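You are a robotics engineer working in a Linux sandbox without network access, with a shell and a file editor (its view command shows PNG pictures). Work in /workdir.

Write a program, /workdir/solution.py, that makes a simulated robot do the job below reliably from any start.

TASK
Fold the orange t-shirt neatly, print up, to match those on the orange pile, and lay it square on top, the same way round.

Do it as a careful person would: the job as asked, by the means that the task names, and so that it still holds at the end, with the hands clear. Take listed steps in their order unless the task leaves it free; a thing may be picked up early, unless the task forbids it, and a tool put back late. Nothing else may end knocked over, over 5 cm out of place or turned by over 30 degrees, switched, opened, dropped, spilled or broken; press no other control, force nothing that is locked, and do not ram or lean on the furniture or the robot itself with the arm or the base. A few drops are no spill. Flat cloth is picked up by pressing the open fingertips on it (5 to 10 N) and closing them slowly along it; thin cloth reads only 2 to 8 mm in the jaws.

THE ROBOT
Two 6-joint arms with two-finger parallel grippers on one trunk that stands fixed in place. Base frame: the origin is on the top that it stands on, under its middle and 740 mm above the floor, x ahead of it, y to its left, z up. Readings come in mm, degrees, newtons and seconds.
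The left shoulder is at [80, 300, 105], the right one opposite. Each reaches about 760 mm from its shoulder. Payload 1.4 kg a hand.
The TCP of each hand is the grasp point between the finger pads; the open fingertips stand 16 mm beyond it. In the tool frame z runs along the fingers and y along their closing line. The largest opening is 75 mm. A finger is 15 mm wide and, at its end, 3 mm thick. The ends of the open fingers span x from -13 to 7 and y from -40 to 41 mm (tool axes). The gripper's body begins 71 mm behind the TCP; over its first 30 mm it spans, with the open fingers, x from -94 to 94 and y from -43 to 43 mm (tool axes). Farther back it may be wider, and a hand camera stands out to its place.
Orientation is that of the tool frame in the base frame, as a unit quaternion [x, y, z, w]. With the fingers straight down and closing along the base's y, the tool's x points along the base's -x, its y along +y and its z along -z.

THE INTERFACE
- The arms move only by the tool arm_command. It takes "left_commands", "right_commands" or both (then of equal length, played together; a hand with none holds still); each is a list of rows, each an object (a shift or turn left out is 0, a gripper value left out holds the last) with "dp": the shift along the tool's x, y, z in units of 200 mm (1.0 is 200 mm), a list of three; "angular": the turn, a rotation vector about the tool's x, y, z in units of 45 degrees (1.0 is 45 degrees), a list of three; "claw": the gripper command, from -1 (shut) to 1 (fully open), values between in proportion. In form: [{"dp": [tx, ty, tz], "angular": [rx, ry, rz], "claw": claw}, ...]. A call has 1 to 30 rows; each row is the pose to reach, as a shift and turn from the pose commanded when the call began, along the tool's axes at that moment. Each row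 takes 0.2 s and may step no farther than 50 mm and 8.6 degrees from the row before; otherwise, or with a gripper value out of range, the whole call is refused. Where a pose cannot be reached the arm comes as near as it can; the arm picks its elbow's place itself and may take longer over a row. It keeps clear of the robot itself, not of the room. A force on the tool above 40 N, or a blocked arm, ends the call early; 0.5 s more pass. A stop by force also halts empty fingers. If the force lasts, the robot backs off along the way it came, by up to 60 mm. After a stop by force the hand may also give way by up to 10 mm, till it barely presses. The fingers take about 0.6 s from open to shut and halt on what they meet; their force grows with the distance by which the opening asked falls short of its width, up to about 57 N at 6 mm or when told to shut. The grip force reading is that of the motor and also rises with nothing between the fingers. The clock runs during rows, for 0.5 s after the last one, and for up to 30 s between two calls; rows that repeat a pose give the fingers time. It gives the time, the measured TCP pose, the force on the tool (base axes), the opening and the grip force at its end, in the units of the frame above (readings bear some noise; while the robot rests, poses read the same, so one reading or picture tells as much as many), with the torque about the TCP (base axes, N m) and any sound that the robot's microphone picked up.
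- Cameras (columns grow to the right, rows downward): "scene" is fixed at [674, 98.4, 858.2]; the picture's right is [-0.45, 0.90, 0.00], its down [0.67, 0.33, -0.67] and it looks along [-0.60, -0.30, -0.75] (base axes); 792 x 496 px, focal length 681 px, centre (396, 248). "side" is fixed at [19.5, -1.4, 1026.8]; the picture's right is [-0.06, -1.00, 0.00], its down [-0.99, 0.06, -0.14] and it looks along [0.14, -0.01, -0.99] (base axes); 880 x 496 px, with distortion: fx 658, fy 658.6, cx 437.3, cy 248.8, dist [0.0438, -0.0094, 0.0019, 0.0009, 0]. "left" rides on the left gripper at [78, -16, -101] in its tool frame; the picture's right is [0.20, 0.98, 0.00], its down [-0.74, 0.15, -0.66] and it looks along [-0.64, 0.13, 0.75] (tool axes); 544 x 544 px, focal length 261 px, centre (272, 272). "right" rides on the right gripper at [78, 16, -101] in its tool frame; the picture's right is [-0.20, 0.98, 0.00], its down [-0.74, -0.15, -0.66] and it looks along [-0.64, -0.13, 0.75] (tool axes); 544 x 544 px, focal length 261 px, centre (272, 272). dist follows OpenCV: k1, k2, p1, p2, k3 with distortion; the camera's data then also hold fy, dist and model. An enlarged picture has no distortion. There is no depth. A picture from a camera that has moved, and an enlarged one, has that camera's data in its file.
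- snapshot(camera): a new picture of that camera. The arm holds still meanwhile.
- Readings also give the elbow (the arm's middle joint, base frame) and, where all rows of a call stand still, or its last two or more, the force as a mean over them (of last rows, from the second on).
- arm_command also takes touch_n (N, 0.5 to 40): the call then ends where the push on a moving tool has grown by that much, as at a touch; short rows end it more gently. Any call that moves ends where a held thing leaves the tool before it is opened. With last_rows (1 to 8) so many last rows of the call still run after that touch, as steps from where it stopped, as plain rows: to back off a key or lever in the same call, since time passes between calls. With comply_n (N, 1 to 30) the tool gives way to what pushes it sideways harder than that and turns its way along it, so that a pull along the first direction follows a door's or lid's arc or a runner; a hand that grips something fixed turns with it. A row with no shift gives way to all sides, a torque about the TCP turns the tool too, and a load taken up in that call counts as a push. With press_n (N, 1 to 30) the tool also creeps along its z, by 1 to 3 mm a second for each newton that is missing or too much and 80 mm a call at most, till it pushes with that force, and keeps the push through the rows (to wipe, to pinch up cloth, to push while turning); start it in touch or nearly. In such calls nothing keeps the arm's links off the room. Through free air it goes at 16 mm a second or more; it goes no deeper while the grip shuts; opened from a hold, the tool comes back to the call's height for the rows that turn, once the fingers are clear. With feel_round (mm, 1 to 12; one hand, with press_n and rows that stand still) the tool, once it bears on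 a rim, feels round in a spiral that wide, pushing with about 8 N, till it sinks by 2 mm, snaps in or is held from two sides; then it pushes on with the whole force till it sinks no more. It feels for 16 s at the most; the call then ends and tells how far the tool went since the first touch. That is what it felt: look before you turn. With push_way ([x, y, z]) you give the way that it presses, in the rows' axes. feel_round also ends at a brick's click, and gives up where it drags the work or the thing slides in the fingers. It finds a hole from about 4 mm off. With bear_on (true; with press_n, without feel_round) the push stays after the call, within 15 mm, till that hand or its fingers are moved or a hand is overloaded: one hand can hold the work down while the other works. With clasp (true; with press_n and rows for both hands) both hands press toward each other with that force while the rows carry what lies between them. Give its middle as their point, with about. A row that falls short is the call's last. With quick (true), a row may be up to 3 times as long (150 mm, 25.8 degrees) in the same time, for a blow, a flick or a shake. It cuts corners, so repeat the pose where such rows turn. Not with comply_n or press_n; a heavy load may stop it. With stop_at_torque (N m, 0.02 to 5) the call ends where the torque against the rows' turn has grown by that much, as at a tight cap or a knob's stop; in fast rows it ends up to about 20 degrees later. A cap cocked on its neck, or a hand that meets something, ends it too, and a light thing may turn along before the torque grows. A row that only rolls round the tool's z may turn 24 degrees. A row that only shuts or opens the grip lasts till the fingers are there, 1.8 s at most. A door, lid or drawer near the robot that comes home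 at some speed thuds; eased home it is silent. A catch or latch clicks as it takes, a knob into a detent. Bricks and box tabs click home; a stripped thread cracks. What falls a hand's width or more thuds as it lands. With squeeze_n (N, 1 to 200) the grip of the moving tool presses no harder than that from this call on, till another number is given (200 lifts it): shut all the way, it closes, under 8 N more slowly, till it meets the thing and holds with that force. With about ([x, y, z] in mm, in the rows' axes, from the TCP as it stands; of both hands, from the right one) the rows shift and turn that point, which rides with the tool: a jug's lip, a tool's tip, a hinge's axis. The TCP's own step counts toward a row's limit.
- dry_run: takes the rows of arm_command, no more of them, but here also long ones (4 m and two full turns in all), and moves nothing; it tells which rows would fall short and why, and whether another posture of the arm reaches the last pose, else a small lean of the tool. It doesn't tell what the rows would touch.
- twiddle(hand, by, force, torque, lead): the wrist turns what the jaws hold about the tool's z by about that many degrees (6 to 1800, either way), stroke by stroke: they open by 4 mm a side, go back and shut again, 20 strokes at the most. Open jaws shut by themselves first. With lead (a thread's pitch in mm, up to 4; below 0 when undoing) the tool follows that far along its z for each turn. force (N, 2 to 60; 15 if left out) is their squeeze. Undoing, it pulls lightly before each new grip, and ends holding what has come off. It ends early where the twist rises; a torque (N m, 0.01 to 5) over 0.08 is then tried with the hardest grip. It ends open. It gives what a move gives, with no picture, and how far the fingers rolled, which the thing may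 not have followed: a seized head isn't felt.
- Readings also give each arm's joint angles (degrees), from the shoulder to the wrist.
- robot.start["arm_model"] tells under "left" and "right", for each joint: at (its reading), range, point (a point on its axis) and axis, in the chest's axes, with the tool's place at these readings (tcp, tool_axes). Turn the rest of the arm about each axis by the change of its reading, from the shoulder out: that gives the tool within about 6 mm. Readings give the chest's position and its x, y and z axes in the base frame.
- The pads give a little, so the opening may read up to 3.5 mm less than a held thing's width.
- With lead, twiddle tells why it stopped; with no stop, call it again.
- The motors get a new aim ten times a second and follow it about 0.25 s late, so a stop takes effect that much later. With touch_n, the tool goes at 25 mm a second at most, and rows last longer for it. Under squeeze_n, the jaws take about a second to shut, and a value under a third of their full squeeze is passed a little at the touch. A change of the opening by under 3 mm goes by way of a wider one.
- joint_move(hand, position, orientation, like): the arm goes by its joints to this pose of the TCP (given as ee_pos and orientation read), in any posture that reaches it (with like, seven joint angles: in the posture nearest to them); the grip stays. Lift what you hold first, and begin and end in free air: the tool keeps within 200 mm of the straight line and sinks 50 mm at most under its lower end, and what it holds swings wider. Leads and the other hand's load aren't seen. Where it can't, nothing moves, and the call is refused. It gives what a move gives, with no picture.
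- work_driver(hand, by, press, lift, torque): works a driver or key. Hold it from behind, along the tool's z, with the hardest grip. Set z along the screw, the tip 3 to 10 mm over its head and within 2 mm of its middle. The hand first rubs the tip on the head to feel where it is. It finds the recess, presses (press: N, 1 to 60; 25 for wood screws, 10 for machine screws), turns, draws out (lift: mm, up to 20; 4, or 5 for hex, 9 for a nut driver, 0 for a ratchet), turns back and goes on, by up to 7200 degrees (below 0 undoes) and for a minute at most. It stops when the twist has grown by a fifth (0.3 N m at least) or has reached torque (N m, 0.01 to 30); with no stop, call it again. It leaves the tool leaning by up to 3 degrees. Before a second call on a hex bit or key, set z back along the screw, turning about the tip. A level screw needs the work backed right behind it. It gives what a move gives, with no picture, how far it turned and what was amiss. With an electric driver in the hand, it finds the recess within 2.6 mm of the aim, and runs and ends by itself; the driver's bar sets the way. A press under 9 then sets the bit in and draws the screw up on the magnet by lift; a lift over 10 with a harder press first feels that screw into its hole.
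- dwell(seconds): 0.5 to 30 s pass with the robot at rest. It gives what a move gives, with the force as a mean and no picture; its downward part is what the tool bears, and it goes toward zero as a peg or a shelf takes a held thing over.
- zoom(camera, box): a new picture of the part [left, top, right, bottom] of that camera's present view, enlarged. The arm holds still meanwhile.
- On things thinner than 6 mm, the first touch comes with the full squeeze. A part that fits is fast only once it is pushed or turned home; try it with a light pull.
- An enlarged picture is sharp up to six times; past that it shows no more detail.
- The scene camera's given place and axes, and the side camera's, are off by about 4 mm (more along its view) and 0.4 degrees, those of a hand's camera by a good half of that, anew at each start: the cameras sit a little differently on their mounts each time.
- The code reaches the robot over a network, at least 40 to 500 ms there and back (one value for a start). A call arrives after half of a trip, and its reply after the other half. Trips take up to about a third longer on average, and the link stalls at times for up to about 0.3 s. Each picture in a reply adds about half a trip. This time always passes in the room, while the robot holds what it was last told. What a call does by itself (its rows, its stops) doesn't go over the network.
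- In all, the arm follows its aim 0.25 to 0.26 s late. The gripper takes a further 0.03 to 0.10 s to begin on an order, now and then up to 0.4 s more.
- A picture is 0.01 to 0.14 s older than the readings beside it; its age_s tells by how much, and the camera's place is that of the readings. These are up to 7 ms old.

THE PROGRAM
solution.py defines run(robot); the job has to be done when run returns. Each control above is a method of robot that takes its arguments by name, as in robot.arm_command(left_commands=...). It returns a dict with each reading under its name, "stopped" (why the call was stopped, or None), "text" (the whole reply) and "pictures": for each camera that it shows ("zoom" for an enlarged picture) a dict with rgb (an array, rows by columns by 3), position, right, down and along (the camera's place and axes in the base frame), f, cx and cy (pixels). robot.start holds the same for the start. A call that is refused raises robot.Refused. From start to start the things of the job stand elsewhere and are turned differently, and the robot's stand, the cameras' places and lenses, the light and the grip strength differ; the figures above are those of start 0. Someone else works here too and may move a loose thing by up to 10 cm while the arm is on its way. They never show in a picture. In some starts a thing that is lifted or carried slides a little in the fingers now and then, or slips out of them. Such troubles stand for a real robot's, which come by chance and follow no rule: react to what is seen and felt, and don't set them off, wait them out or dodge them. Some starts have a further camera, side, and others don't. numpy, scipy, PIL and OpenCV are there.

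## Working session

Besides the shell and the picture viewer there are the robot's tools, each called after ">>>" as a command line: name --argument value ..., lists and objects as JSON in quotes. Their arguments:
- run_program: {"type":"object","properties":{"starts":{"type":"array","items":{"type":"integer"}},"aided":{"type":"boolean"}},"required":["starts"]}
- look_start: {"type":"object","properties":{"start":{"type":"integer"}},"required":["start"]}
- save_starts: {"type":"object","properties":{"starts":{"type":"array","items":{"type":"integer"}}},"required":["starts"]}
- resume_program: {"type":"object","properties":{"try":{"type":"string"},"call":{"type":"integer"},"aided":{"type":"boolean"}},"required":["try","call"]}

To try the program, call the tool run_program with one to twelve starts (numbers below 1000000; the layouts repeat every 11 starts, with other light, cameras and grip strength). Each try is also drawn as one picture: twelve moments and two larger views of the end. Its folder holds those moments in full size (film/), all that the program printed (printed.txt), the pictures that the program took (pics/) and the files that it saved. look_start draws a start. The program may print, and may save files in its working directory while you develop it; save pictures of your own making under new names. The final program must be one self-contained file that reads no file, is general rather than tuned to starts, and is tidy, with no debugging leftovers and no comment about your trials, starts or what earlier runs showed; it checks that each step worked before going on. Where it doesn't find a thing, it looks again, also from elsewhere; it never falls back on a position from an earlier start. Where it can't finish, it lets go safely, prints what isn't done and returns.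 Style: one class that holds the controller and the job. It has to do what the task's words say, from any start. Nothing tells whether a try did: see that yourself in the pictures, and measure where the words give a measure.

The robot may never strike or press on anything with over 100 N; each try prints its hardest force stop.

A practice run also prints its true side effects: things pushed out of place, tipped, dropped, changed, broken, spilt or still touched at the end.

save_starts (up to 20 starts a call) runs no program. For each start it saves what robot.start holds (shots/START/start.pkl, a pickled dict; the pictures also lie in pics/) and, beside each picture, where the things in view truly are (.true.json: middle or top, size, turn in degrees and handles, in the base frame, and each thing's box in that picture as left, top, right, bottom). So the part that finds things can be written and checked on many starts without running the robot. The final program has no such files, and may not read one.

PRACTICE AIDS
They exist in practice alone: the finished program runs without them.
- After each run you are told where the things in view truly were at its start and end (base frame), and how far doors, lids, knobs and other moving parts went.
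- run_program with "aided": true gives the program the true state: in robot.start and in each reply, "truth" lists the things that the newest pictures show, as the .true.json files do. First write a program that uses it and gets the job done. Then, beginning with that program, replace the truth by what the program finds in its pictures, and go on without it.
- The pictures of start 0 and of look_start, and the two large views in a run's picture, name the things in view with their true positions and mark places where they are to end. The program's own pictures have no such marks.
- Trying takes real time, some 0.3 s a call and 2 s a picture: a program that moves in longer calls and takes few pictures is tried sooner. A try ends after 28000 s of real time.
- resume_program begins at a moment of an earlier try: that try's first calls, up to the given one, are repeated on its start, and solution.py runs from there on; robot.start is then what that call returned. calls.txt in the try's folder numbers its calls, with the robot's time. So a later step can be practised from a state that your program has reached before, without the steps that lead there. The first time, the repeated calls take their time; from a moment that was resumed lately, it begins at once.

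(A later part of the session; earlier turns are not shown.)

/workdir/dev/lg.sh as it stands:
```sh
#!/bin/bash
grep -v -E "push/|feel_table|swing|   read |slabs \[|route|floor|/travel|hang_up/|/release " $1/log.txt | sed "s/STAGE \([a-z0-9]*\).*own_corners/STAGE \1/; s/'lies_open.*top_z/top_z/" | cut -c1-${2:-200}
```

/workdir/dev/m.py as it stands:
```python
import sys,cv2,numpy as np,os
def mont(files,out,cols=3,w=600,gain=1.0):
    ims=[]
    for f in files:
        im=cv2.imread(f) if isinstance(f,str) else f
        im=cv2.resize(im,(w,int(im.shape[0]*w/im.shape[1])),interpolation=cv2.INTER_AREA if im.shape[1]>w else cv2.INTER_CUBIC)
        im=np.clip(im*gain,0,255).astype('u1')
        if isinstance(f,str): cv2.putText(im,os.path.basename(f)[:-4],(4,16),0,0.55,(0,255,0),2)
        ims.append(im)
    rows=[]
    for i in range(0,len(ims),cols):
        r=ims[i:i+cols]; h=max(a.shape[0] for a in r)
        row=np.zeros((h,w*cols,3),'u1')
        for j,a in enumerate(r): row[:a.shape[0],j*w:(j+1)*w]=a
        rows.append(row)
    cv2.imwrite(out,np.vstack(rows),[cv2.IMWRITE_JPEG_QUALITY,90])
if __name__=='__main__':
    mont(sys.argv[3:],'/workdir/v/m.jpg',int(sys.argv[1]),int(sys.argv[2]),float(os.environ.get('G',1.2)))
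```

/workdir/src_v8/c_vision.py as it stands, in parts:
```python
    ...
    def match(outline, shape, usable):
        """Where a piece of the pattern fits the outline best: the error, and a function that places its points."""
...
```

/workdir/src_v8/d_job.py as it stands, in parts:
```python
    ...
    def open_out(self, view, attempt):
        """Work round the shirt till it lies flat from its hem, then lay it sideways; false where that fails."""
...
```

```bash
cd /workdir; dev/lg.sh runs/025_start18 | cut -c1-250; cd runs/025_start18; python3 ../../dev/m.py 4 480 $(ls z*side.jpg z*scene.jpg | sort); cp /workdir/v/m.jpg /workdir/v/m1.jpg
```

```text
#5 run/job 2 t=178/3 l[320, 345, 360] F[-2, -1, -6] w45.1 r[320, -346, 360] F[-2, 2, -6] w45.4 
   T [[211, -193, 6], [415, -240, 16], [547, 106, 1], [318, 154, 8]] [293, 232, 2] 0.7 28.0
   look p2 area 131860 print 648
   fit -90 [304.2, 248.5, -95.3] -0.6 7.2 8.5
   aim left [0.1, 2.5]
   aim right [-7.2, -4.5]
#14 pinch/pinch 15 t=194/49 l[395, 194, 55] F[0, 0, -2] w3.4 r[365, -198, 57] F[0, 0, -2] w2.0 
   PINCH None ('left', [395, 197], -95, [0, 0]) ('right', [364, -201], 84, [0, 0])
#15 pinch_any/pinch_any 5 t=197/57 r[367, -196, 62] F[0, 0, -2] w54.6 
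#16 pinch/pinch 15 t=207/94 r[365, -197, 57] F[0, 0, -2] w3.4 
   PINCH None ('right', [364, -201], 84, [0, 0])
   span 462.7
#22 p2/lay_path 27 t=220/154 l[414, 156, 39] F[-1, -1, 1] w3.1 r[402, -282, 28] F[-5, 0, 0] w3.4 
   T [[251, -261, 2], [401, -298, 2], [303, 70, 11], [319, 69, 1]] [333, 170, 2] 0.5 30.0
   look p2 area 91352 print 1231
   measured [334, 182, -90] 476.0 w 194.1 [[-90, -98, -100, -102, -100, -96, -92, -92, -94, -98, -84], [101, 101, 101, 101, 99, 97, 93, 91, 91, 93, 97]]
   STAGE strip': [[251.0, -261.0, 2.0], [401.0, -298.0, 2.0], [303.0, 70.0, 11.0], [319.0, 69.0, 1.0]], 'lies_open': 0.51, 'neck': [333.0, 170.0, 2.0]}
   aim left [-9.4, 6.9]
   aim right [4.4, -13.8]
#34 pinch/pinch 15 t=253/254 l[264, 119, 32] F[0, 0, -2] w2.8 r[406, 148, 41] F[-7, -5, -2] w4.5 
   PINCH None ('left', [258, 128], 56, [5, 8]) ('right', [413, 141], 91, [-1, 39])
#35 pinch_any/pinch_any 5 t=255/265 l[263, 120, 68] F[0, 0, -1] w59.6 
#36 pinch/pinch 14 t=265/306 l[265, 119, 32] F[1, 0, -3] w4.5 
   PINCH None ('left', [258, 128], 56, [5, 8])
   STAGE pinched': [[261.0, -243.0, 2.0], [413.0, -276.0, 2.0], [304.0, 88.0, 15.0], [321.0, 78.0, 1.0]], 'lies_open': 0.48, 'neck': [347.0, 173.0, 2.0]}
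#39 p2/carry 30 t=273/345 l[314, 52, 471] F[0, -2, 1] w4.5 r[428, -53, 467] F[-4, 0, -5] w4.5 
#40 p2/carry 11 t=276/360 l[411, 83, 461] F[5, -3, 9] w4.5 r[412, -85, 474] F[3, 4, 5] w4.2 
   STAGE hang': [[411.0, 77.0, 50.0], [375.0, -125.0, 41.0], [419.0, -14.0, 327.0], [470.0, 62.0, 323.0]], 'lies_open': 0.11, 'neck': [456.0, 0.0, 453.0]}
#43 p2/follow 2 t=278/370 l[406, 87, 441] F[0, -6, 1] w4.5 r[416, -86, 438] F[5, 6, 7] w4.2 
#44 p2/follow 4 t=280/376 l[351, 85, 385] F[3, -4, 5] w4.5 r[350, -83, 388] F[4, 5, 6] w4.2 
#45 p2/follow 5 t=282/383 l[271, 81, 317] F[3, -6, 4] w4.5 r[272, -81, 319] F[3, 4, 4] w4.2 
#46 p2/follow 4 t=283/389 l[217, 79, 257] F[2, -5, 3] w4.5 r[219, -77, 257] F[3, 5, 3] w4.2 
#47 p2/follow 2 t=284/394 l[189, 78, 222] F[3, -6, 3] w4.5 r[191, -74, 224] F[3, 6, 4] w4.2 
   STAGE low': [[379.0, 111.0, 2.0], [372.0, -106.0, 2.0], [180.0, -27.0, 83.0], [205.0, 93.0, 65.0]], 'lies_open': 0.36, 'neck': [226.0, -7.0, 180.0]}
#50 p2/follow 3 t=287/406 l[229, 80, 189] F[-5, -4, -4] w4.5 r[231, -77, 188] F[-3, 4, -4] w4.5 
#51 p2/follow 3 t=288/412 l[273, 79, 159] F[-4, -5, -2] w4.5 r[275, -80, 160] F[-3, 4, -2] w4.5 
#52 p2/follow 3 t=290/418 l[311, 76, 117] F[-5, -3, -3] w4.5 r[315, -81, 120] F[-2, 4, 0] w4.2 
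#53 p2/follow 3 t=291/424 l[354, 81, 76] F[-6, -3, -1] w4.5 r[355, -77, 77] F[-5, 3, -1] w4.5 
#54 p2/follow 3 t=292/430 l[386, 79, 41] F[-6, -2, -1] w4.5 r[388, -78, 40] F[-6, 3, 0] w4.2 
#55 p2/follow 1 t=293/435 l[388, 79, 39] F[-6, -1, -1] w4.5 r[390, -78, 40] F[-5, 2, 0] w4.2 
   STAGE lay1': [[402.0, 106.0, 2.0], [379.0, -110.0, 2.0], [260.0, -35.0, 8.0], [267.0, 102.0, 5.0]], 'lies_open': 0.35, 'neck': [420.0, -12.0, 5.0]}
   STAGE laid': [[406.0, 117.0, 2.0], [383.0, -105.0, 2.0], [265.0, -27.0, 8.0], [270.0, 108.0, 5.0]], 'lies_open': 0.36, 'neck': [433.0, 0.0, 2.0]}
   T [[406, 117, 2], [383, -105, 2], [265, -27, 8], [270, 108, 5]] [433, 0, 2] 0.4 45.0
   look p2 area 62584 print 1044
   measured [445, 4, 179] 250.1 w 281.5 [[-130, -132, -134, -136, -137, -139, -139, -139, -139, -139, -140, -142, -142, -144, -146, -148, -149, -147, -143], [129, 129, 131, 133, 134, 136, 138, 138, 14
   aim left [0.9, 5.8]
   aim right [-3.2, -9.5]
#69 pinch/pinch 14 t=320/532 l[395, 106, 34] F[-2, 1, -1] w4.8 r[392, -94, 32] F[-3, -2, -3] w3.4 
   PINCH None ('left', [397, 115], -41, [3, -3]) ('right', [396, -102], 39, [7, 6])
#70 pinch_any/pinch_any 5 t=322/542 l[402, 105, 65] F[0, 0, -2] w68.3 r[400, -91, 65] F[0, 0, 0] w67.8 
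#71 pinch/pinch 14 t=332/588 l[394, 102, 34] F[-3, 0, -1] w6.7 r[391, -87, 32] F[-2, 0, -2] w3.9 
   PINCH None ('left', [397, 115], -41, [3, -3]) ('right', [396, -102], 39, [7, 6])
#72 pinch_any/pinch_any 5 t=334/599 r[397, -91, 61] F[0, 1, -1] w74.8 
#73 pinch/pinch 14 t=344/652 r[389, -90, 30] F[-2, 0, -2] w7.0 
   PINCH None ('right', [396, -102], 39, [7, 6])
   STAGE pinched': [[402.0, 104.0, 24.0], [387.0, -102.0, 18.0], [310.0, -31.0, 10.0], [301.0, 124.0, 5.0]], 'lies_open': 0.35, 'neck': [478.0, 20.0, 2.0]}
#76 transfer/carry 23 t=351/690 l[207, 106, 269] F[3, -3, 5] w6.7 r[208, -104, 270] F[0, 5, 3] w7.0 
   STAGE uhang': [[218.0, 102.0, 259.0], [207.0, -117.0, 250.0], [189.0, -45.0, 166.0], [204.0, 130.0, 161.0]], 'lies_open': 0.2, 'neck': [279.0, 13.0, 251.0]}
#79 transfer/follow 3 t=353/706 l[206, 108, 222] F[0, -6, 2] w6.7 r[203, -106, 221] F[1, 6, 3] w7.0 
#80 transfer/follow 3 t=355/713 l[241, 107, 194] F[-1, -4, 0] w6.7 r[244, -111, 193] F[-1, 5, 2] w7.0 
#81 transfer/follow 3 t=356/719 l[283, 111, 156] F[0, -6, 2] w6.7 r[283, -110, 156] F[0, 5, 1] w7.0 
#82 transfer/follow 3 t=358/725 l[323, 110, 116] F[0, -5, 1] w6.7 r[322, -110, 116] F[0, 4, 2] w7.0 
#83 transfer/follow 3 t=359/731 l[357, 111, 70] F[-3, -3, 0] w6.7 r[354, -112, 71] F[-3, 3, -1] w7.0 
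#84 transfer/follow 2 t=360/737 l[387, 111, 36] F[-5, -3, -1] w6.7 r[389, -112, 35] F[-5, 2, -1] w7.0 
#85 transfer/follow 1 t=361/742 l[395, 111, 39] F[-7, -1, 0] w6.7 r[394, -111, 38] F[-6, 2, -1] w7.0 
   STAGE lay2': [[404.0, 105.0, 31.0], [393.0, -118.0, 25.0], [316.0, -44.0, 5.0], [319.0, 133.0, 4.0]], 'lies_open': 0.36, 'neck': [465.0, 14.0, 15.0]}
   STAGE laid2': [[423.0, 121.0, 5.0], [411.0, -131.0, 9.0], [314.0, -42.0, 5.0], [319.0, 133.0, 5.0]], 'lies_open': 0.4, 'neck': [483.0, 17.0, 2.0]}
   T [[423, 121, 5], [411, -131, 9], [314, -42, 5], [319, 133, 5]] [483, 17, 2] 0.4 39.0
   look transfer area 69992 print 1205
   measured [488, -21, 170] 257.6 w 304.7 [[-109, -113, -120, -135, -138, -151, -156, -159, -161, -164, -165, -166, -165, -164, -164, -165, -164, -165, -162], [129, 136, 140, 145, 152, 153, 154, 155, 
```

View /workdir/v/m1.jpg

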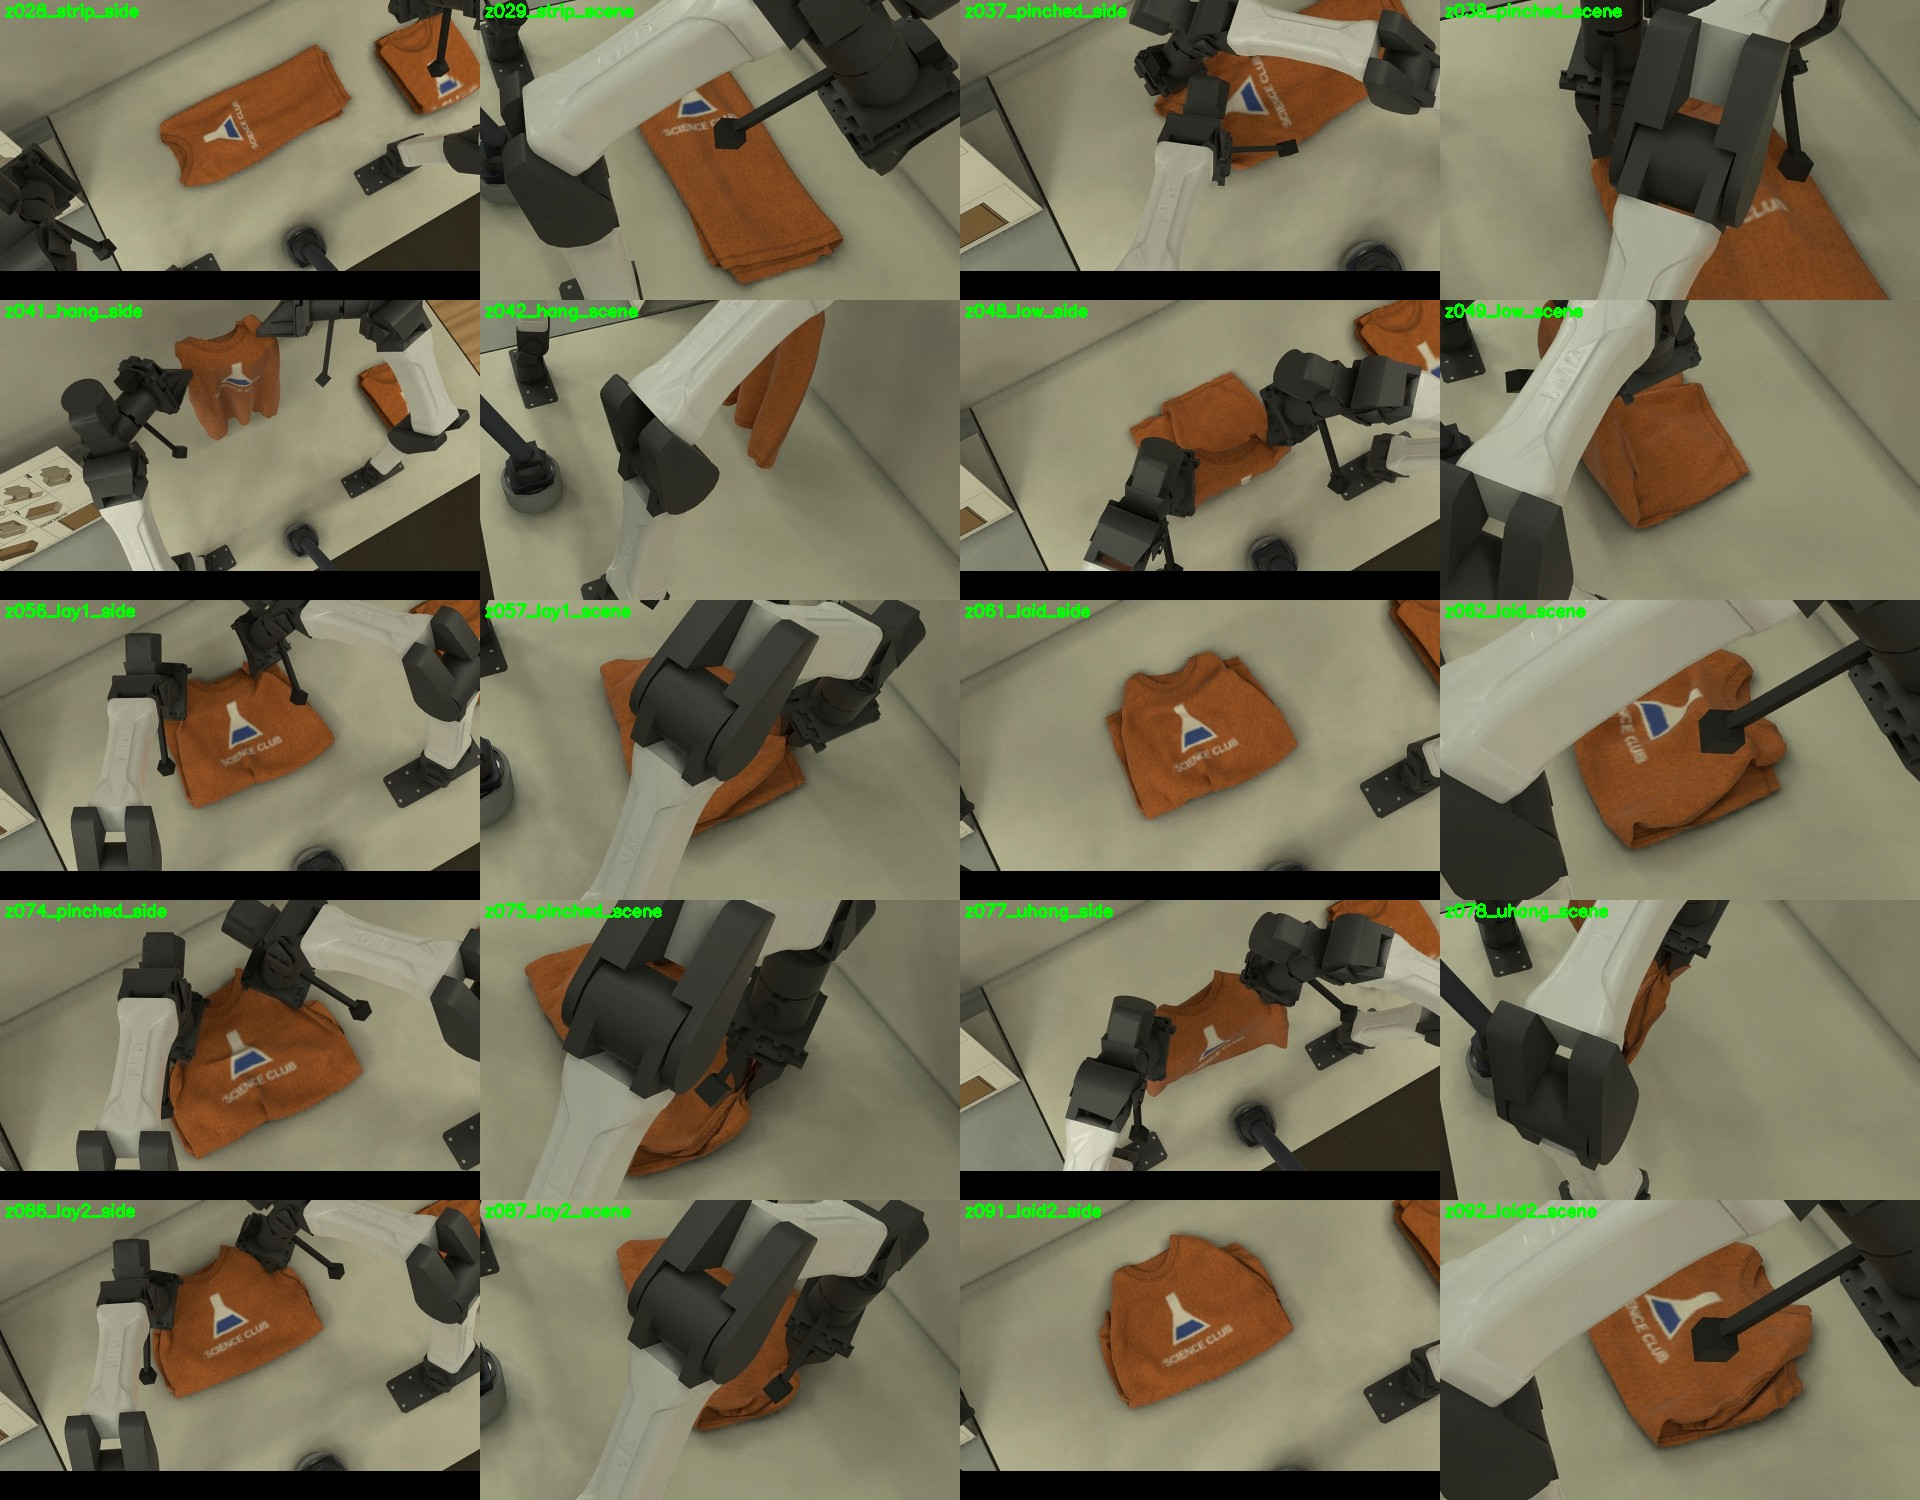

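```bash
cd /workdir; dev/lg.sh runs/026_start18 | cut -c1-250; cd runs/026_start18; python3 ../../dev/m.py 4 480 $(ls z*side.jpg z*scene.jpg | sort); cp /workdir/v/m.jpg /workdir/v/m1.jpg
```

```text
#5 run/job 2 t=178/3 l[320, 345, 360] F[-2, -1, -6] w45.1 r[320, -346, 360] F[-2, 2, -6] w45.4 
   T [[211, -193, 6], [415, -240, 16], [547, 106, 1], [318, 154, 8]] [293, 232, 2] 0.7 28.0
   look p1 area 131860 print 648
   fit -90 [304.2, 248.5, -95.3] -0.6 7.2 8.5
   aim left [0.3, 2.5]
   aim right [-7.2, -4.4]
#14 pinch/pinch 15 t=190/23 l[396, 194, 56] F[0, 0, -2] w3.1 r[365, -198, 57] F[0, 0, -2] w2.0 
   PINCH None ('left', [394, 197], -95, [0, 0]) ('right', [364, -202], 84, [0, 0])
#15 pinch_any/pinch_any 5 t=192/29 r[367, -196, 62] F[0, 0, -2] w55.2 
#16 pinch/pinch 15 t=201/63 r[365, -197, 57] F[-1, 0, -2] w3.4 
   PINCH None ('right', [364, -202], 84, [0, 0])
   span 464.1
#22 p1/lay_path 27 t=215/123 l[187, 176, 38] F[1, -3, 0] w3.1 r[184, -259, 36] F[3, 0, 1] w3.4 
   T [[418, -254, 2], [217, -272, 14], [320, 90, 12], [505, 110, 3]] [263, 194, 3] 0.7 30.0
   look p1 area 134928 print 0
   fit -90 [259.0, 208.8, -89.0] 1.2 14.2 18.0
   aim left [-3.0, 8.6]
   aim right [-6.4, -4.4]
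#32 pinch/pinch 15 t=236/168 l[469, 68, 35] F[-5, 3, -1] w2.5 r[401, -227, 24] F[-1, -1, -2] w3.4 
   PINCH None ('left', [487, 73], -87, [0, -19]) ('right', [424, -227], 91, [0, 0])
#33 pinch_any/pinch_any 5 t=238/175 l[497, 57, 88] F[-6, 2, 0] w54.6 
#34 pinch/pinch 15 t=242/188 l[467, 68, 32] F[-4, 2, -2] w3.6 
   PINCH None ('left', [487, 73], -87, [0, -19])
#35 p1/fold_far_side 16 t=246/203 l[277, 54, 46] F[0, 0, 2] w3.6 r[334, -226, 31] F[5, 1, 1] w3.4 
   STAGE flap': [[338.0, -255.0, 19.0], [224.0, -268.0, 14.0], [344.0, 87.0, 8.0], [309.0, 75.0, 37.0]], 'lies_open': 0.5, 'neck': [289.0, 193.0, 3.0]}
   T [[298, -249, 9], [224, -268, 14], [344, 87, 8], [273, 71, 38]] [289, 193, 3] 0.5 46.0
   look p1 area 91532 print 0
   measured [279.4, 202.1, -92.4] 472.4 w 195.0 [[-93, -95, -95, -96, -96, -97, -99, -99, -98, -100, -101], [93, 94, 94, 96, 95, 97, 100, 102, 101, 97, 92]]
   STAGE strip': [[298.0, -249.0, 9.0], [224.0, -268.0, 14.0], [344.0, 87.0, 8.0], [273.0, 71.0, 38.0]], 'lies_open': 0.5, 'neck': [289.0, 193.0, 3.0]}
   aim left [-3.3, 6.5]
   aim right [9.2, -29.1]
#50 pinch/pinch 16 t=277/267 l[202, 150, 35] F[0, 0, -3] w3.4 r[348, 179, 44] F[-7, -6, -2] w4.2 
   PINCH None ('left', [200, 153], -132, [3, 3]) ('right', [351, 174], 108, [-12, 37])
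#51 pinch_any/pinch_any 5 t=279/275 l[201, 149, 70] F[0, 0, -2] w60.2 
#52 pinch/pinch 14 t=289/311 l[203, 146, 35] F[0, 0, -2] w3.9 
   PINCH None ('left', [200, 153], -132, [3, 3])
   STAGE pinched': [[300.0, -229.0, 9.0], [226.0, -249.0, 14.0], [323.0, 112.0, 20.0], [253.0, 112.0, 45.0]], 'lies_open': 0.49, 'neck': [296.0, 202.0, 12.0]}
#55 p1/follow 2 t=291/320 l[200, 164, 84] F[2, 0, 2] w3.9 r[353, 194, 75] F[-6, -6, -1] w4.2 
#56 p1/follow 2 t=292/325 l[197, 194, 114] F[-1, 0, -2] w3.9 r[345, 211, 104] F[7, 8, 3] w4.2 
#57 p1/follow 3 t=294/332 l[202, 212, 166] F[0, -1, -2] w3.9 r[350, 233, 158] F[5, 8, 3] w4.2 
#58 p1/follow 2 t=295/339 l[202, 237, 213] F[1, -1, -3] w3.9 r[352, 249, 195] F[0, 2, 0] w4.2 
   STAGE drawn': [[254.0, -53.0, 9.0], [179.0, -68.0, 14.0], [313.0, 200.0, 138.0], [260.0, 177.0, 165.0]], 'lies_open': 0.39, 'neck': [297.0, 281.0, 171.0]}
#61 p1/follow 3 t=298/348 l[194, 191, 204] F[2, 2, -5] w3.9 r[349, 213, 213] F[5, 7, 4] w4.2 
#62 p1/follow 3 t=299/353 l[196, 127, 207] F[0, 2, -4] w3.9 r[348, 149, 193] F[2, 2, -1] w4.2 
#63 p1/follow 3 t=301/358 l[194, 75, 178] F[1, 1, 0] w3.9 r[343, 92, 171] F[6, 5, 2] w4.2 
#64 p1/follow 4 t=302/364 l[191, 18, 132] F[1, 0, 1] w3.9 r[343, 43, 124] F[4, 4, 1] w4.2 
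#65 p1/follow 3 t=304/370 l[192, -31, 83] F[1, 0, 2] w3.9 r[340, -5, 77] F[5, 3, 0] w4.2 
#66 p1/follow 3 t=305/377 l[189, -71, 39] F[-1, 4, 2] w3.9 r[333, -54, 36] F[4, 2, 0] w4.2 
#67 p1/follow 1 t=306/383 l[189, -75, 37] F[0, 6, 1] w3.9 r[334, -55, 36] F[2, 1, 1] w4.2 
   STAGE half': [[243.0, -79.0, 7.0], [169.0, -83.0, 7.0], [302.0, -51.0, 13.0], [233.0, -65.0, 6.0]], 'lies_open': 0.25, 'neck': [284.0, -25.0, 31.0]}
   STAGE packet': [[235.0, -77.0, 8.0], [160.0, -76.0, 8.0], [294.0, -52.0, 17.0], [226.0, -63.0, 8.0]], 'lies_open': 0.25, 'neck': [271.0, -30.0, 35.0]}
   T [[235, -77, 8], [160, -76, 8], [294, -52, 17], [226, -63, 8]] [271, -30, 35] 0.2 61.0
   look p1 area 43832 print 912
   measured [216.6, -99.8, 79.1] 200.4 w 230.5 [[-123, -121, -119, -118, -118, -116, -116, -114, -113, -113, -111, -111, -107, -106], [123, 122, 121, 119, 118, 117, 115, 114, 114, 112, 110, 109, 107, 
   aim left [9.9, 3.6]
   aim right [-0.8, -20.8]
#83 pinch/pinch 15 t=346/506 l[327, -74, 40] F[-4, 3, -2] w6.2 r[120, -2, 32] F[0, 0, -4] w3.9 
   PINCH None ('left', [326, -69], -134, [-24, -24]) ('right', [121, -11], -28, [4, -2])
#84 pinch_any/pinch_any 5 t=348/516 r[120, 0, 69] F[1, 0, -1] w68.3 
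#85 pinch/pinch 14 t=354/549 r[120, -1, 32] F[0, 0, -3] w4.2 
   PINCH None ('right', [121, -11], -28, [4, -2])
#86 pinch_any/pinch_any 5 t=356/562 r[121, -3, 70] F[0, 0, -2] w75.0 
#87 pinch/pinch 14 t=366/609 r[120, -3, 32] F[0, 0, -4] w5.6 
   PINCH None ('right', [121, -11], -28, [4, -2])
   STAGE pinched': [[231.0, -90.0, 8.0], [142.0, -49.0, 21.0], [294.0, -65.0, 16.0], [221.0, -76.0, 9.0]], 'lies_open': 0.23, 'neck': [288.0, -48.0, 28.0]}
#90 transfer/carry 30 t=374/662 l[325, 69, 259] F[0, 0, -3] w6.2 r[126, -3, 267] F[-2, -2, -5] w3.6 
#91 transfer/carry 13 t=377/679 l[207, 108, 267] F[3, 0, 4] w5.9 r[198, -105, 265] F[0, 2, 4] w3.4 
   STAGE uhang': [[235.0, -52.0, 32.0], [226.0, -103.0, 255.0], [247.0, -30.0, 122.0], [244.0, 46.0, 160.0]], 'lies_open': 0.17, 'neck': [219.0, 73.0, 259.0]}
#94 transfer/follow 2 t=380/689 l[202, 107, 218] F[3, -1, 2] w5.9 r[203, -109, 221] F[-1, 1, 1] w3.4 
#95 transfer/follow 3 t=381/694 l[238, 106, 188] F[-1, 0, -1] w5.9 r[241, -108, 191] F[-1, 1, 2] w3.4 
#96 transfer/follow 3 t=383/699 l[279, 109, 150] F[-4, 0, -4] w5.9 r[281, -108, 153] F[0, 1, 1] w3.4 
#97 transfer/follow 3 t=384/704 l[320, 108, 113] F[-6, 1, -3] w5.9 r[322, -107, 115] F[0, 0, 1] w3.4 
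#98 transfer/follow 3 t=385/709 l[357, 108, 74] F[-6, 0, -2] w5.9 r[358, -108, 74] F[0, 1, 2] w3.4 
#99 transfer/follow 2 t=387/714 l[390, 107, 38] F[-6, 1, -2] w5.9 r[380, -111, 30] F[-5, -2, 0] w3.4 
#100 transfer/follow 1 t=388/719 l[393, 107, 38] F[-8, 1, 0] w5.9 r[399, -104, 38] F[-6, -1, 0] w3.4 
   STAGE lay2': [[255.0, -60.0, 12.0], [423.0, -96.0, 30.0], [325.0, -39.0, 2.0], [349.0, 66.0, 1.0]], 'lies_open': 0.26, 'neck': [408.0, 84.0, 33.0]}
   STAGE laid2': [[255.0, -60.0, 11.0], [441.0, -97.0, 22.0], [325.0, -38.0, 2.0], [349.0, 66.0, 1.0]], 'lies_open': 0.27, 'neck': [405.0, 78.0, 37.0]}
   T [[255, -60, 11], [441, -97, 22], [325, -38, 2], [349, 66, 1]] [405, 78, 37] 0.3 58.0
   look transfer area 46572 print 963
   measured [447, 9, 182] 197.6 w 257.3 [[-121, -127, -131, -135, -138, -138, -140, -138, -138, -130, -123, -109, -97], [134, 134, 132, 132, 129, 129, 125, 125, 125, 127, 126, 124, 124]]
```

View /workdir/v/m1.jpg

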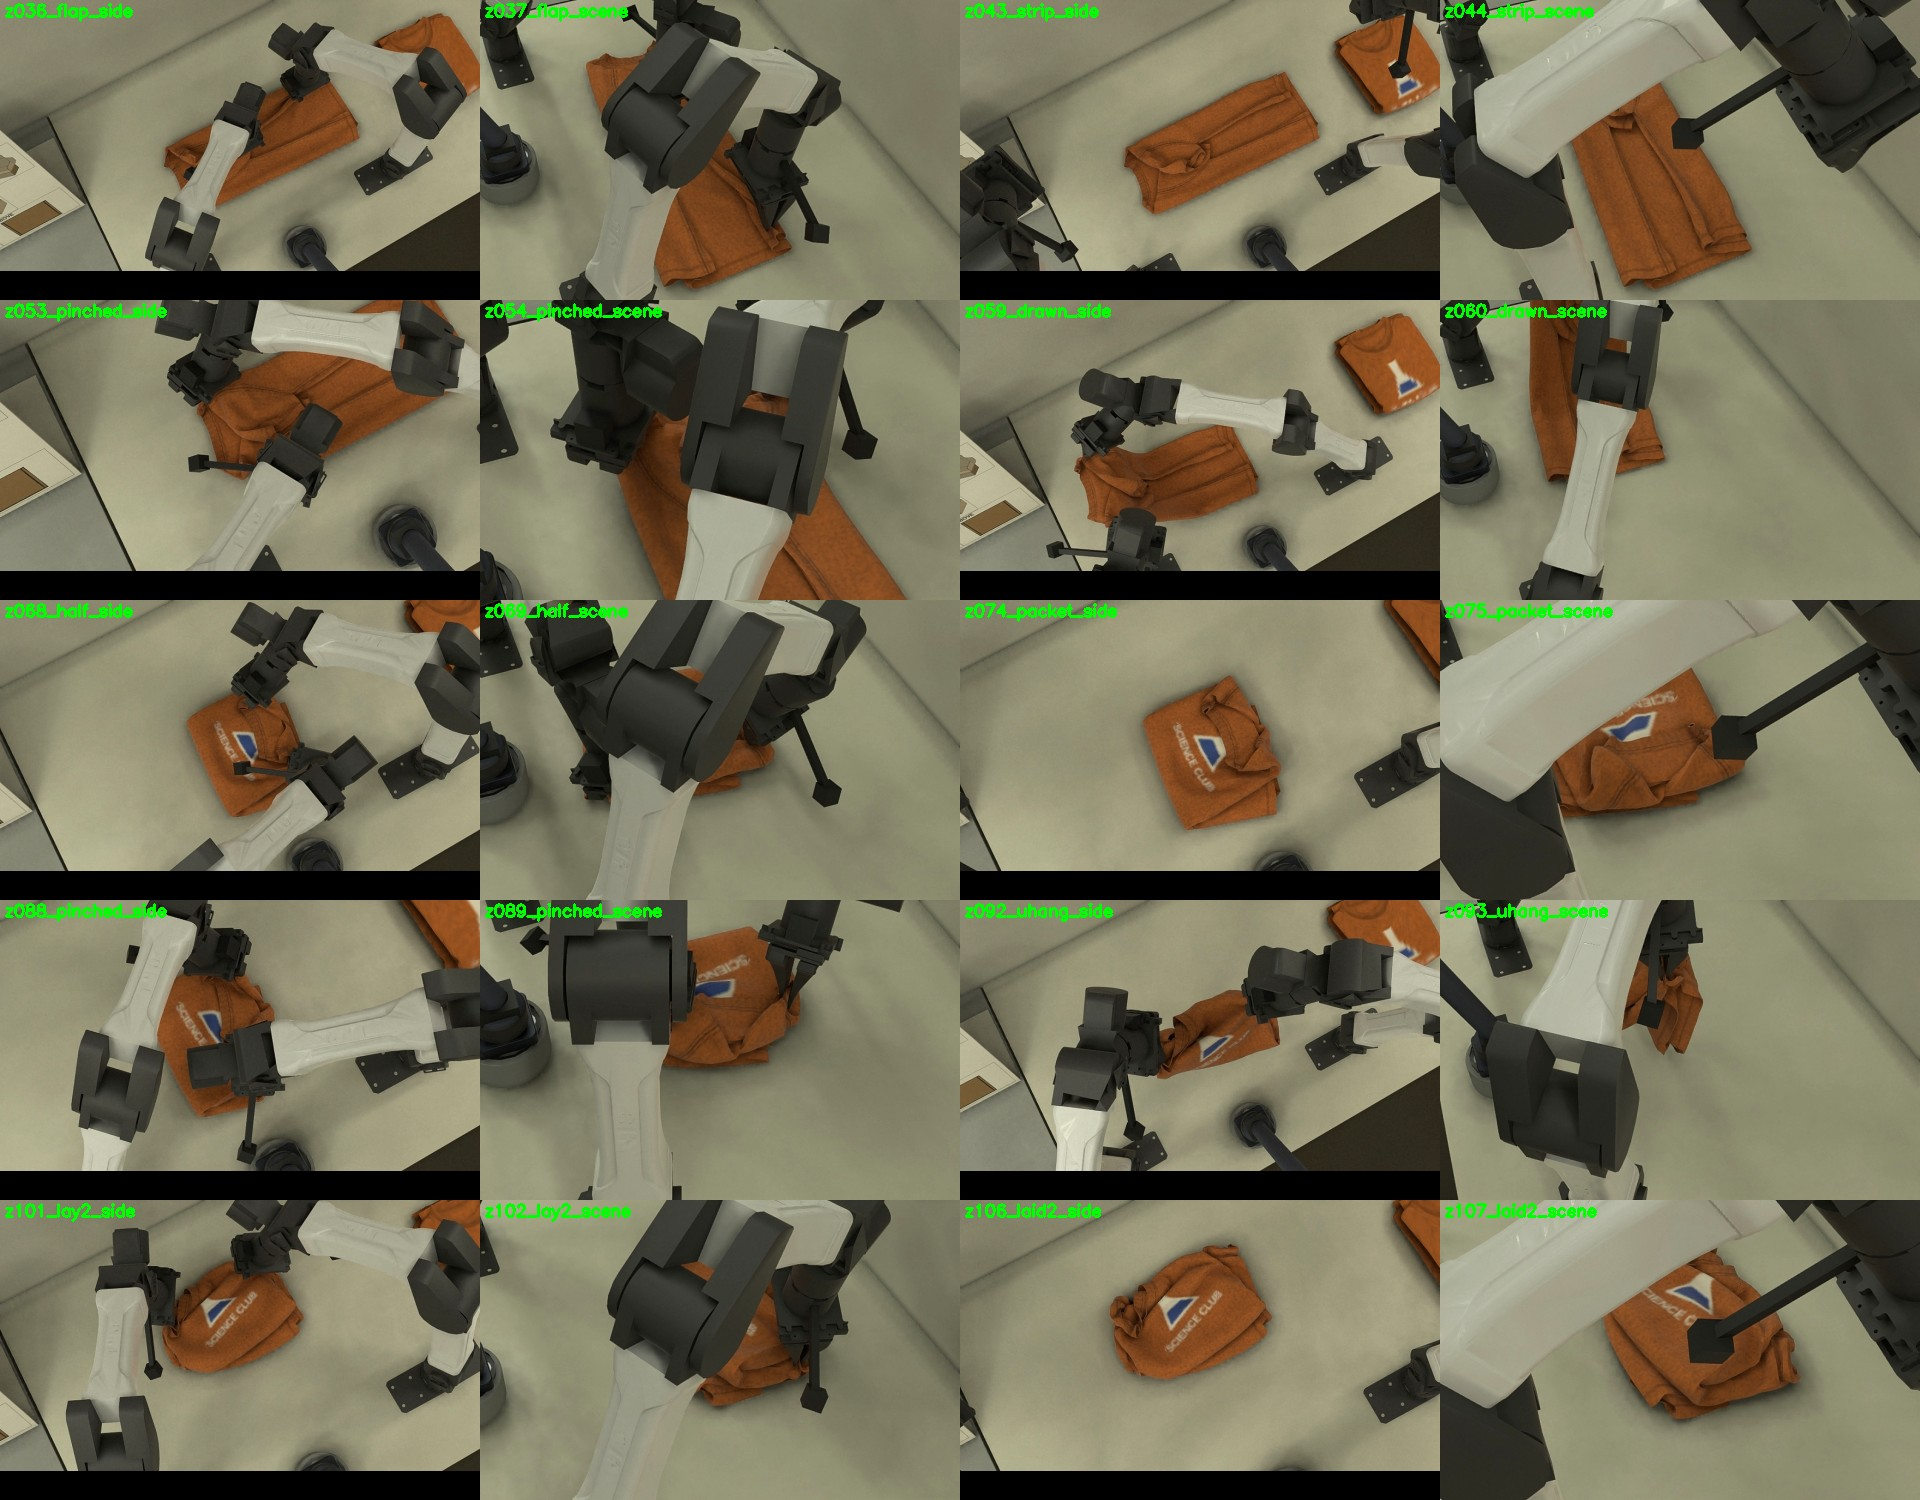

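```bash
cd /workdir/runs; for d in 016_start* 017_start*; do grep -c . $d/log.txt >/dev/null 2>&1 || continue; echo -n "$d: "; grep -n "turn_sideways\|^   fit" $d/log.txt | awk '{printf "%s ", $1$2$3} END {print ""}' | cut -c1-200; done | head -30; ls 013_start18 | head -60; grep -n "fit\|^#" 013_start18/log.txt | cut -c1-150 | sed -n 40,90p
```

```text
016_start11: 
016_start12: 
016_start13: 
016_start14: 
016_start15: 
016_start16: 
016_start17: 
016_start18: 
016_start19: 
016_start20: 
016_start21: 
017_start11: 
017_start12: 
017_start13: 
017_start14: 
017_start15: 
017_start16: 
017_start17: 
017_start18: 
017_start19: 
017_start20: 
017_start21: 
calls.txt
f_end.pkl
film
film.png
h_after.jpg
h_after.pkl
h_before.jpg
h_before.pkl
log.txt
pics
printed.txt
solution.py
v008_make_strip.pkl
v008_make_strip.png
v016_take_ends.pkl
v016_take_ends.png
v025_open_out.pkl
v025_open_out.png
v039_open_out.pkl
v039_open_out.png
v052_open_out.pkl
v052_open_out.png
v070_make_strip.pkl
v070_make_strip.png
v085_make_strip.pkl
v085_make_strip.png
v100_fold_sides.pkl
v100_fold_sides.png
z063_hang.jpg
z078_hang.jpg
z093_hang.jpg
z100_strip_side.jpg
z101_strip_scene.jpg
z106_hang_side.jpg
z107_hang_scene.jpg
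z112_laid_side.jpg
z113_laid_scene.jpg
z120_pile_side.jpg
z121_pile_scene.jpg
61:#57 hover/travel 8 t=118/703 l[466, -46, 81] F[0, 0, 1] w45.1 
62:#58 pinch/pinch 16 t=123/738 l[478, -53, 70] F[-5, 6, -1] w3.4 
64:#59 hang_up/hang_up 14 t=127/769 l[397, 169, 441] F[0, -2, -4] w3.4 r[380, -175, 435] F[-1, 0, -6] w2.5 
65:#60 hang_up/hang_up 1 t=128/775 l[393, 190, 441] F[2, -2, 3] w3.4 r[387, -189, 440] F[2, 2, 1] w2.5 
66:#61 hang_up/hang_up 1 t=129/781 l[392, 208, 444] F[1, -3, -2] w3.4 r[383, -208, 446] F[1, 3, 6] w2.5 
67:#62 hang_up/hang_up 1 t=130/786 l[390, 222, 448] F[2, -5, 5] w3.4 r[386, -222, 446] F[2, 4, 4] w2.5 
68:#63 hang_up/hang_up 4 t=132/797 l[382, 217, 441] F[-1, -3, -5] w3.4 r[379, -216, 440] F[-2, 0, -7] w2.5 
70:#65 turn_sideways/lay_sideways 27 t=138/838 l[214, 230, 34] F[3, -3, 0] w3.4 r[177, -200, 36] F[3, 2, 0] w2.5 
71:#66 lay_sideways/release 5 t=140/853 l[221, 234, 82] F[0, 0, -2] w45.1 r[180, -208, 81] F[0, 1, -2] w45.1 
72:#68 release/travel 11 t=143/859 l[322, 339, 359] F[-1, -1, -6] w45.1 r[319, -341, 355] F[-1, 0, -5] w45.1 
75:   fit -90 [249.6, 273.5, -92.5] 2.4 18.6 17.3
76:#72 hover/travel 15 t=148/864 l[349, 228, 77] F[0, 0, 0] w45.1 r[324, -184, 79] F[0, 0, 1] w45.1 
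77:#73 pinch/pinch 15 t=153/895 l[360, 220, 54] F[0, 0, -2] w3.9 r[341, -175, 54] F[1, 0, -2] w3.1 
79:#74 hang_up/hang_up 13 t=157/917 l[384, 197, 440] F[4, 0, 6] w3.6 r[381, -192, 437] F[2, 2, 6] w3.1 
80:#75 hang_up/hang_up 1 t=158/922 l[389, 209, 441] F[-1, 0, -6] w3.6 r[390, -208, 441] F[0, 0, -6] w3.1 
81:#76 hang_up/hang_up 1 t=159/927 l[388, 228, 443] F[-2, -2, -7] w3.6 r[385, -228, 449] F[-3, 1, -9] w3.1 
82:#77 hang_up/hang_up 1 t=160/933 l[390, 236, 441] F[2, -7, 6] w3.6 r[389, -238, 440] F[3, 7, 7] w3.1 
83:#78 hang_up/hang_up 4 t=161/942 l[379, 232, 453] F[0, -3, -3] w3.6 r[378, -233, 451] F[-1, 2, -4] w3.1 
85:#80 turn_over/lay_sideways 26 t=168/1003 l[204, 227, 33] F[3, -3, 0] w3.4 r[206, -231, 32] F[3, 2, 0] w3.1 
86:#81 lay_sideways/release 5 t=170/1032 l[203, 234, 81] F[0, -1, -2] w45.1 r[203, -238, 83] F[0, -1, -2] w45.4 
87:#83 release/travel 18 t=174/1036 l[319, 346, 357] F[-1, 0, -5] w45.1 r[321, -348, 359] F[-2, 0, -7] w45.4 
90:   fit -90 [304.5, 249.2, -95.4] -2.9 8.0 8.6
91:#87 hover/travel 15 t=179/1047 l[400, 199, 77] F[0, 0, 0] w45.1 r[359, -216, 79] F[0, 0, 1] w45.4 
92:#88 pinch/pinch 15 t=184/1075 l[411, 192, 50] F[1, 0, -2] w3.4 r[371, -205, 54] F[0, 0, -3] w3.1 
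94:#89 hang_up/hang_up 13 t=188/1098 l[387, 195, 440] F[3, 0, 7] w2.8 r[383, -197, 435] F[-1, -1, -5] w3.1 
95:#90 hang_up/hang_up 1 t=189/1102 l[388, 208, 443] F[-3, 0, -7] w2.8 r[385, -212, 441] F[2, 1, 7] w3.1 
96:#91 hang_up/hang_up 1 t=190/1107 l[389, 227, 444] F[2, -2, 6] w2.8 r[388, -228, 444] F[-3, 2, -7] w3.1 
97:#92 hang_up/hang_up 1 t=191/1112 l[391, 237, 445] F[-3, -3, -8] w2.8 r[391, -236, 446] F[2, 6, 6] w3.1 
98:#93 hang_up/hang_up 4 t=193/1123 l[389, 230, 443] F[-3, -2, -8] w2.8 r[388, -229, 445] F[-2, 2, -7] w3.1 
100:#95 fold_sides/lay_sideways 27 t=199/1163 l[483, 199, 27] F[-8, 0, -1] w2.8 r[388, -249, 27] F[-5, 1, 0] w2.8 
101:#96 lay_sideways/release 5 t=201/1176 l[497, 209, 80] F[-5, 0, -2] w45.4 r[396, -253, 70] F[0, 0, -3] w44.8 
102:#98 release/travel 20 t=206/1180 l[324, 346, 361] F[2, 0, 5] w45.4 r[323, -348, 353] F[0, 1, -3] w44.8 
107:#104 hover/travel 12 t=211/1189 l[274, -7, 76] F[0, 0, 3] w45.4 r[429, -44, 82] F[0, 0, 3] w44.8 
108:#105 pinch/pinch 16 t=221/1287 l[279, -6, 56] F[0, 0, -3] w4.2 r[432, -42, 70] F[-8, -6, -2] w7.3 
111:#106 job/deliver 20 t=228/1389 l[418, -152, 286] F[-6, 7, -8] w3.9 r[536, -260, 297] F[-9, 2, -5] w6.7 
114:#109 job/deliver 16 t=233/1424 l[302, -333, 87] F[-4, 13, -1] w3.9 r[416, -442, 93] F[-4, 3, 0] w6.2 
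115:#110 deliver/release 5 t=235/1438 l[303, -343, 117] F[1, -1, -2] w45.1 
116:#112 release/travel 18 t=240/1463 l[321, 340, 359] F[-2, 0, -6] w45.1 
119:#115 deliver/draw 29 t=247/1538 r[135, -593, 67] F[2, -4, 1] w3.9 
120:#116 deliver/draw 5 t=249/1551 r[132, -603, 128] F[1, 0, -1] w30.0 
121:#117 job/handview 10 t=251/1552 r[148, -504, 300] F[0, -1, 2] w75.0 
122:#119 run/job 19 t=256/1555 r[322, -348, 360] F[-1, 0, -6] w45.1 
123:#120 run/job 7 t=258/1556 r[328, -66, 326] F[-3, -2, -6] w45.1 
```

```bash
cd /workdir/runs; python3 - <<'EOF'
import glob,re,os,subprocess
out=[]
for d in sorted(glob.glob('0*_start*')):
    f=d+'/log.txt'
    if not os.path.exists(f): continue
    L=open(f).read().split('\n')
    for i,l in enumerate(L):
        m=re.match(r'\s+fit (1[78]\d) \[(.*?)\] (\S+) (\S+) (\S+)',l)
        if m and float(m[4])<34 and float(m[3])<160:
            n=[int(re.match(r'#(\d+)',x)[1]) for x in L[:i] if x.startswith('#')][-1]
            g=[x for x in sorted(glob.glob(d+'/v*open_out.png')) if n<int(os.path.basename(x)[1:4])<n+5]
            t=[re.search(r't=(\d+)',x) for x in L[:i] if x.startswith('#') and 't=' in x][-1][1]
            if g: out.append(g[0]); print(g[0],t,m[2],m[3],m[4],m[5])
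open('/tmp/l.txt','w').write(' '.join(out[-30:]))
EOF
python3 ../dev/m.py 6 320 $(cat /tmp/l.txt)
```

```text
013_start11/v090_open_out.png 184 508.6, 14.4, 179.4 72.9 12.5 91.2
013_start11/v145_open_out.png 282 539.0, 66.7, 188.3 20.9 11.0 46.6
013_start12/v054_open_out.png 103 538.7, 46.9, 180.8 28.6 29.2 59.4
013_start13/v065_open_out.png 129 463.3, 17.5, 181.1 135.1 19.8 93.9
013_start14/v097_open_out.png 198 470.0, 2.0, 189.4 111.5 22.7 94.7
013_start14/v110_open_out.png 224 532.5, 59.3, 189.0 39.0 8.8 43.7
013_start15/v054_open_out.png 103 595.0, 28.2, 182.9 61.2 22.1 105.9
013_start15/v067_open_out.png 138 518.7, 96.8, 194.5 53.2 6.4 58.2
013_start16/v098_open_out.png 221 510.7, 46.5, 185.4 54.2 11.5 48.8
013_start17/v040_open_out.png 87 455.3, 27.1, 185.7 135.0 24.7 100.3
013_start17/v068_open_out.png 147 483.2, 19.6, 179.9 143.8 16.8 79.8
013_start17/v081_open_out.png 176 511.9, 79.5, 187.6 50.9 14.7 40.4
013_start18/v039_open_out.png 80 491.4, 26.6, 190.0 74.0 31.3 80.8
013_start18/v052_open_out.png 111 504.5, 63.1, 189.1 57.7 13.5 21.6
013_start19/v040_open_out.png 91 506.9, 61.2, 194.4 45.3 21.0 95.3
013_start19/v053_open_out.png 122 506.5, 68.7, 190.4 57.2 11.2 41.2
013_start20/v066_open_out.png 130 499.5, -7.6, 175.9 151.0 25.0 82.0
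013_start20/v078_open_out.png 161 498.7, 91.5, 191.3 56.5 14.8 64.7
013_start21/v139_open_out.png 264 476.0, 64.6, 190.6 79.3 19.0 65.8
013_start22/v076_open_out.png 162 572.8, -2.6, 176.3 70.3 19.2 93.4
013_start22/v089_open_out.png 187 546.7, 42.8, 187.1 12.6 15.1 29.9
```

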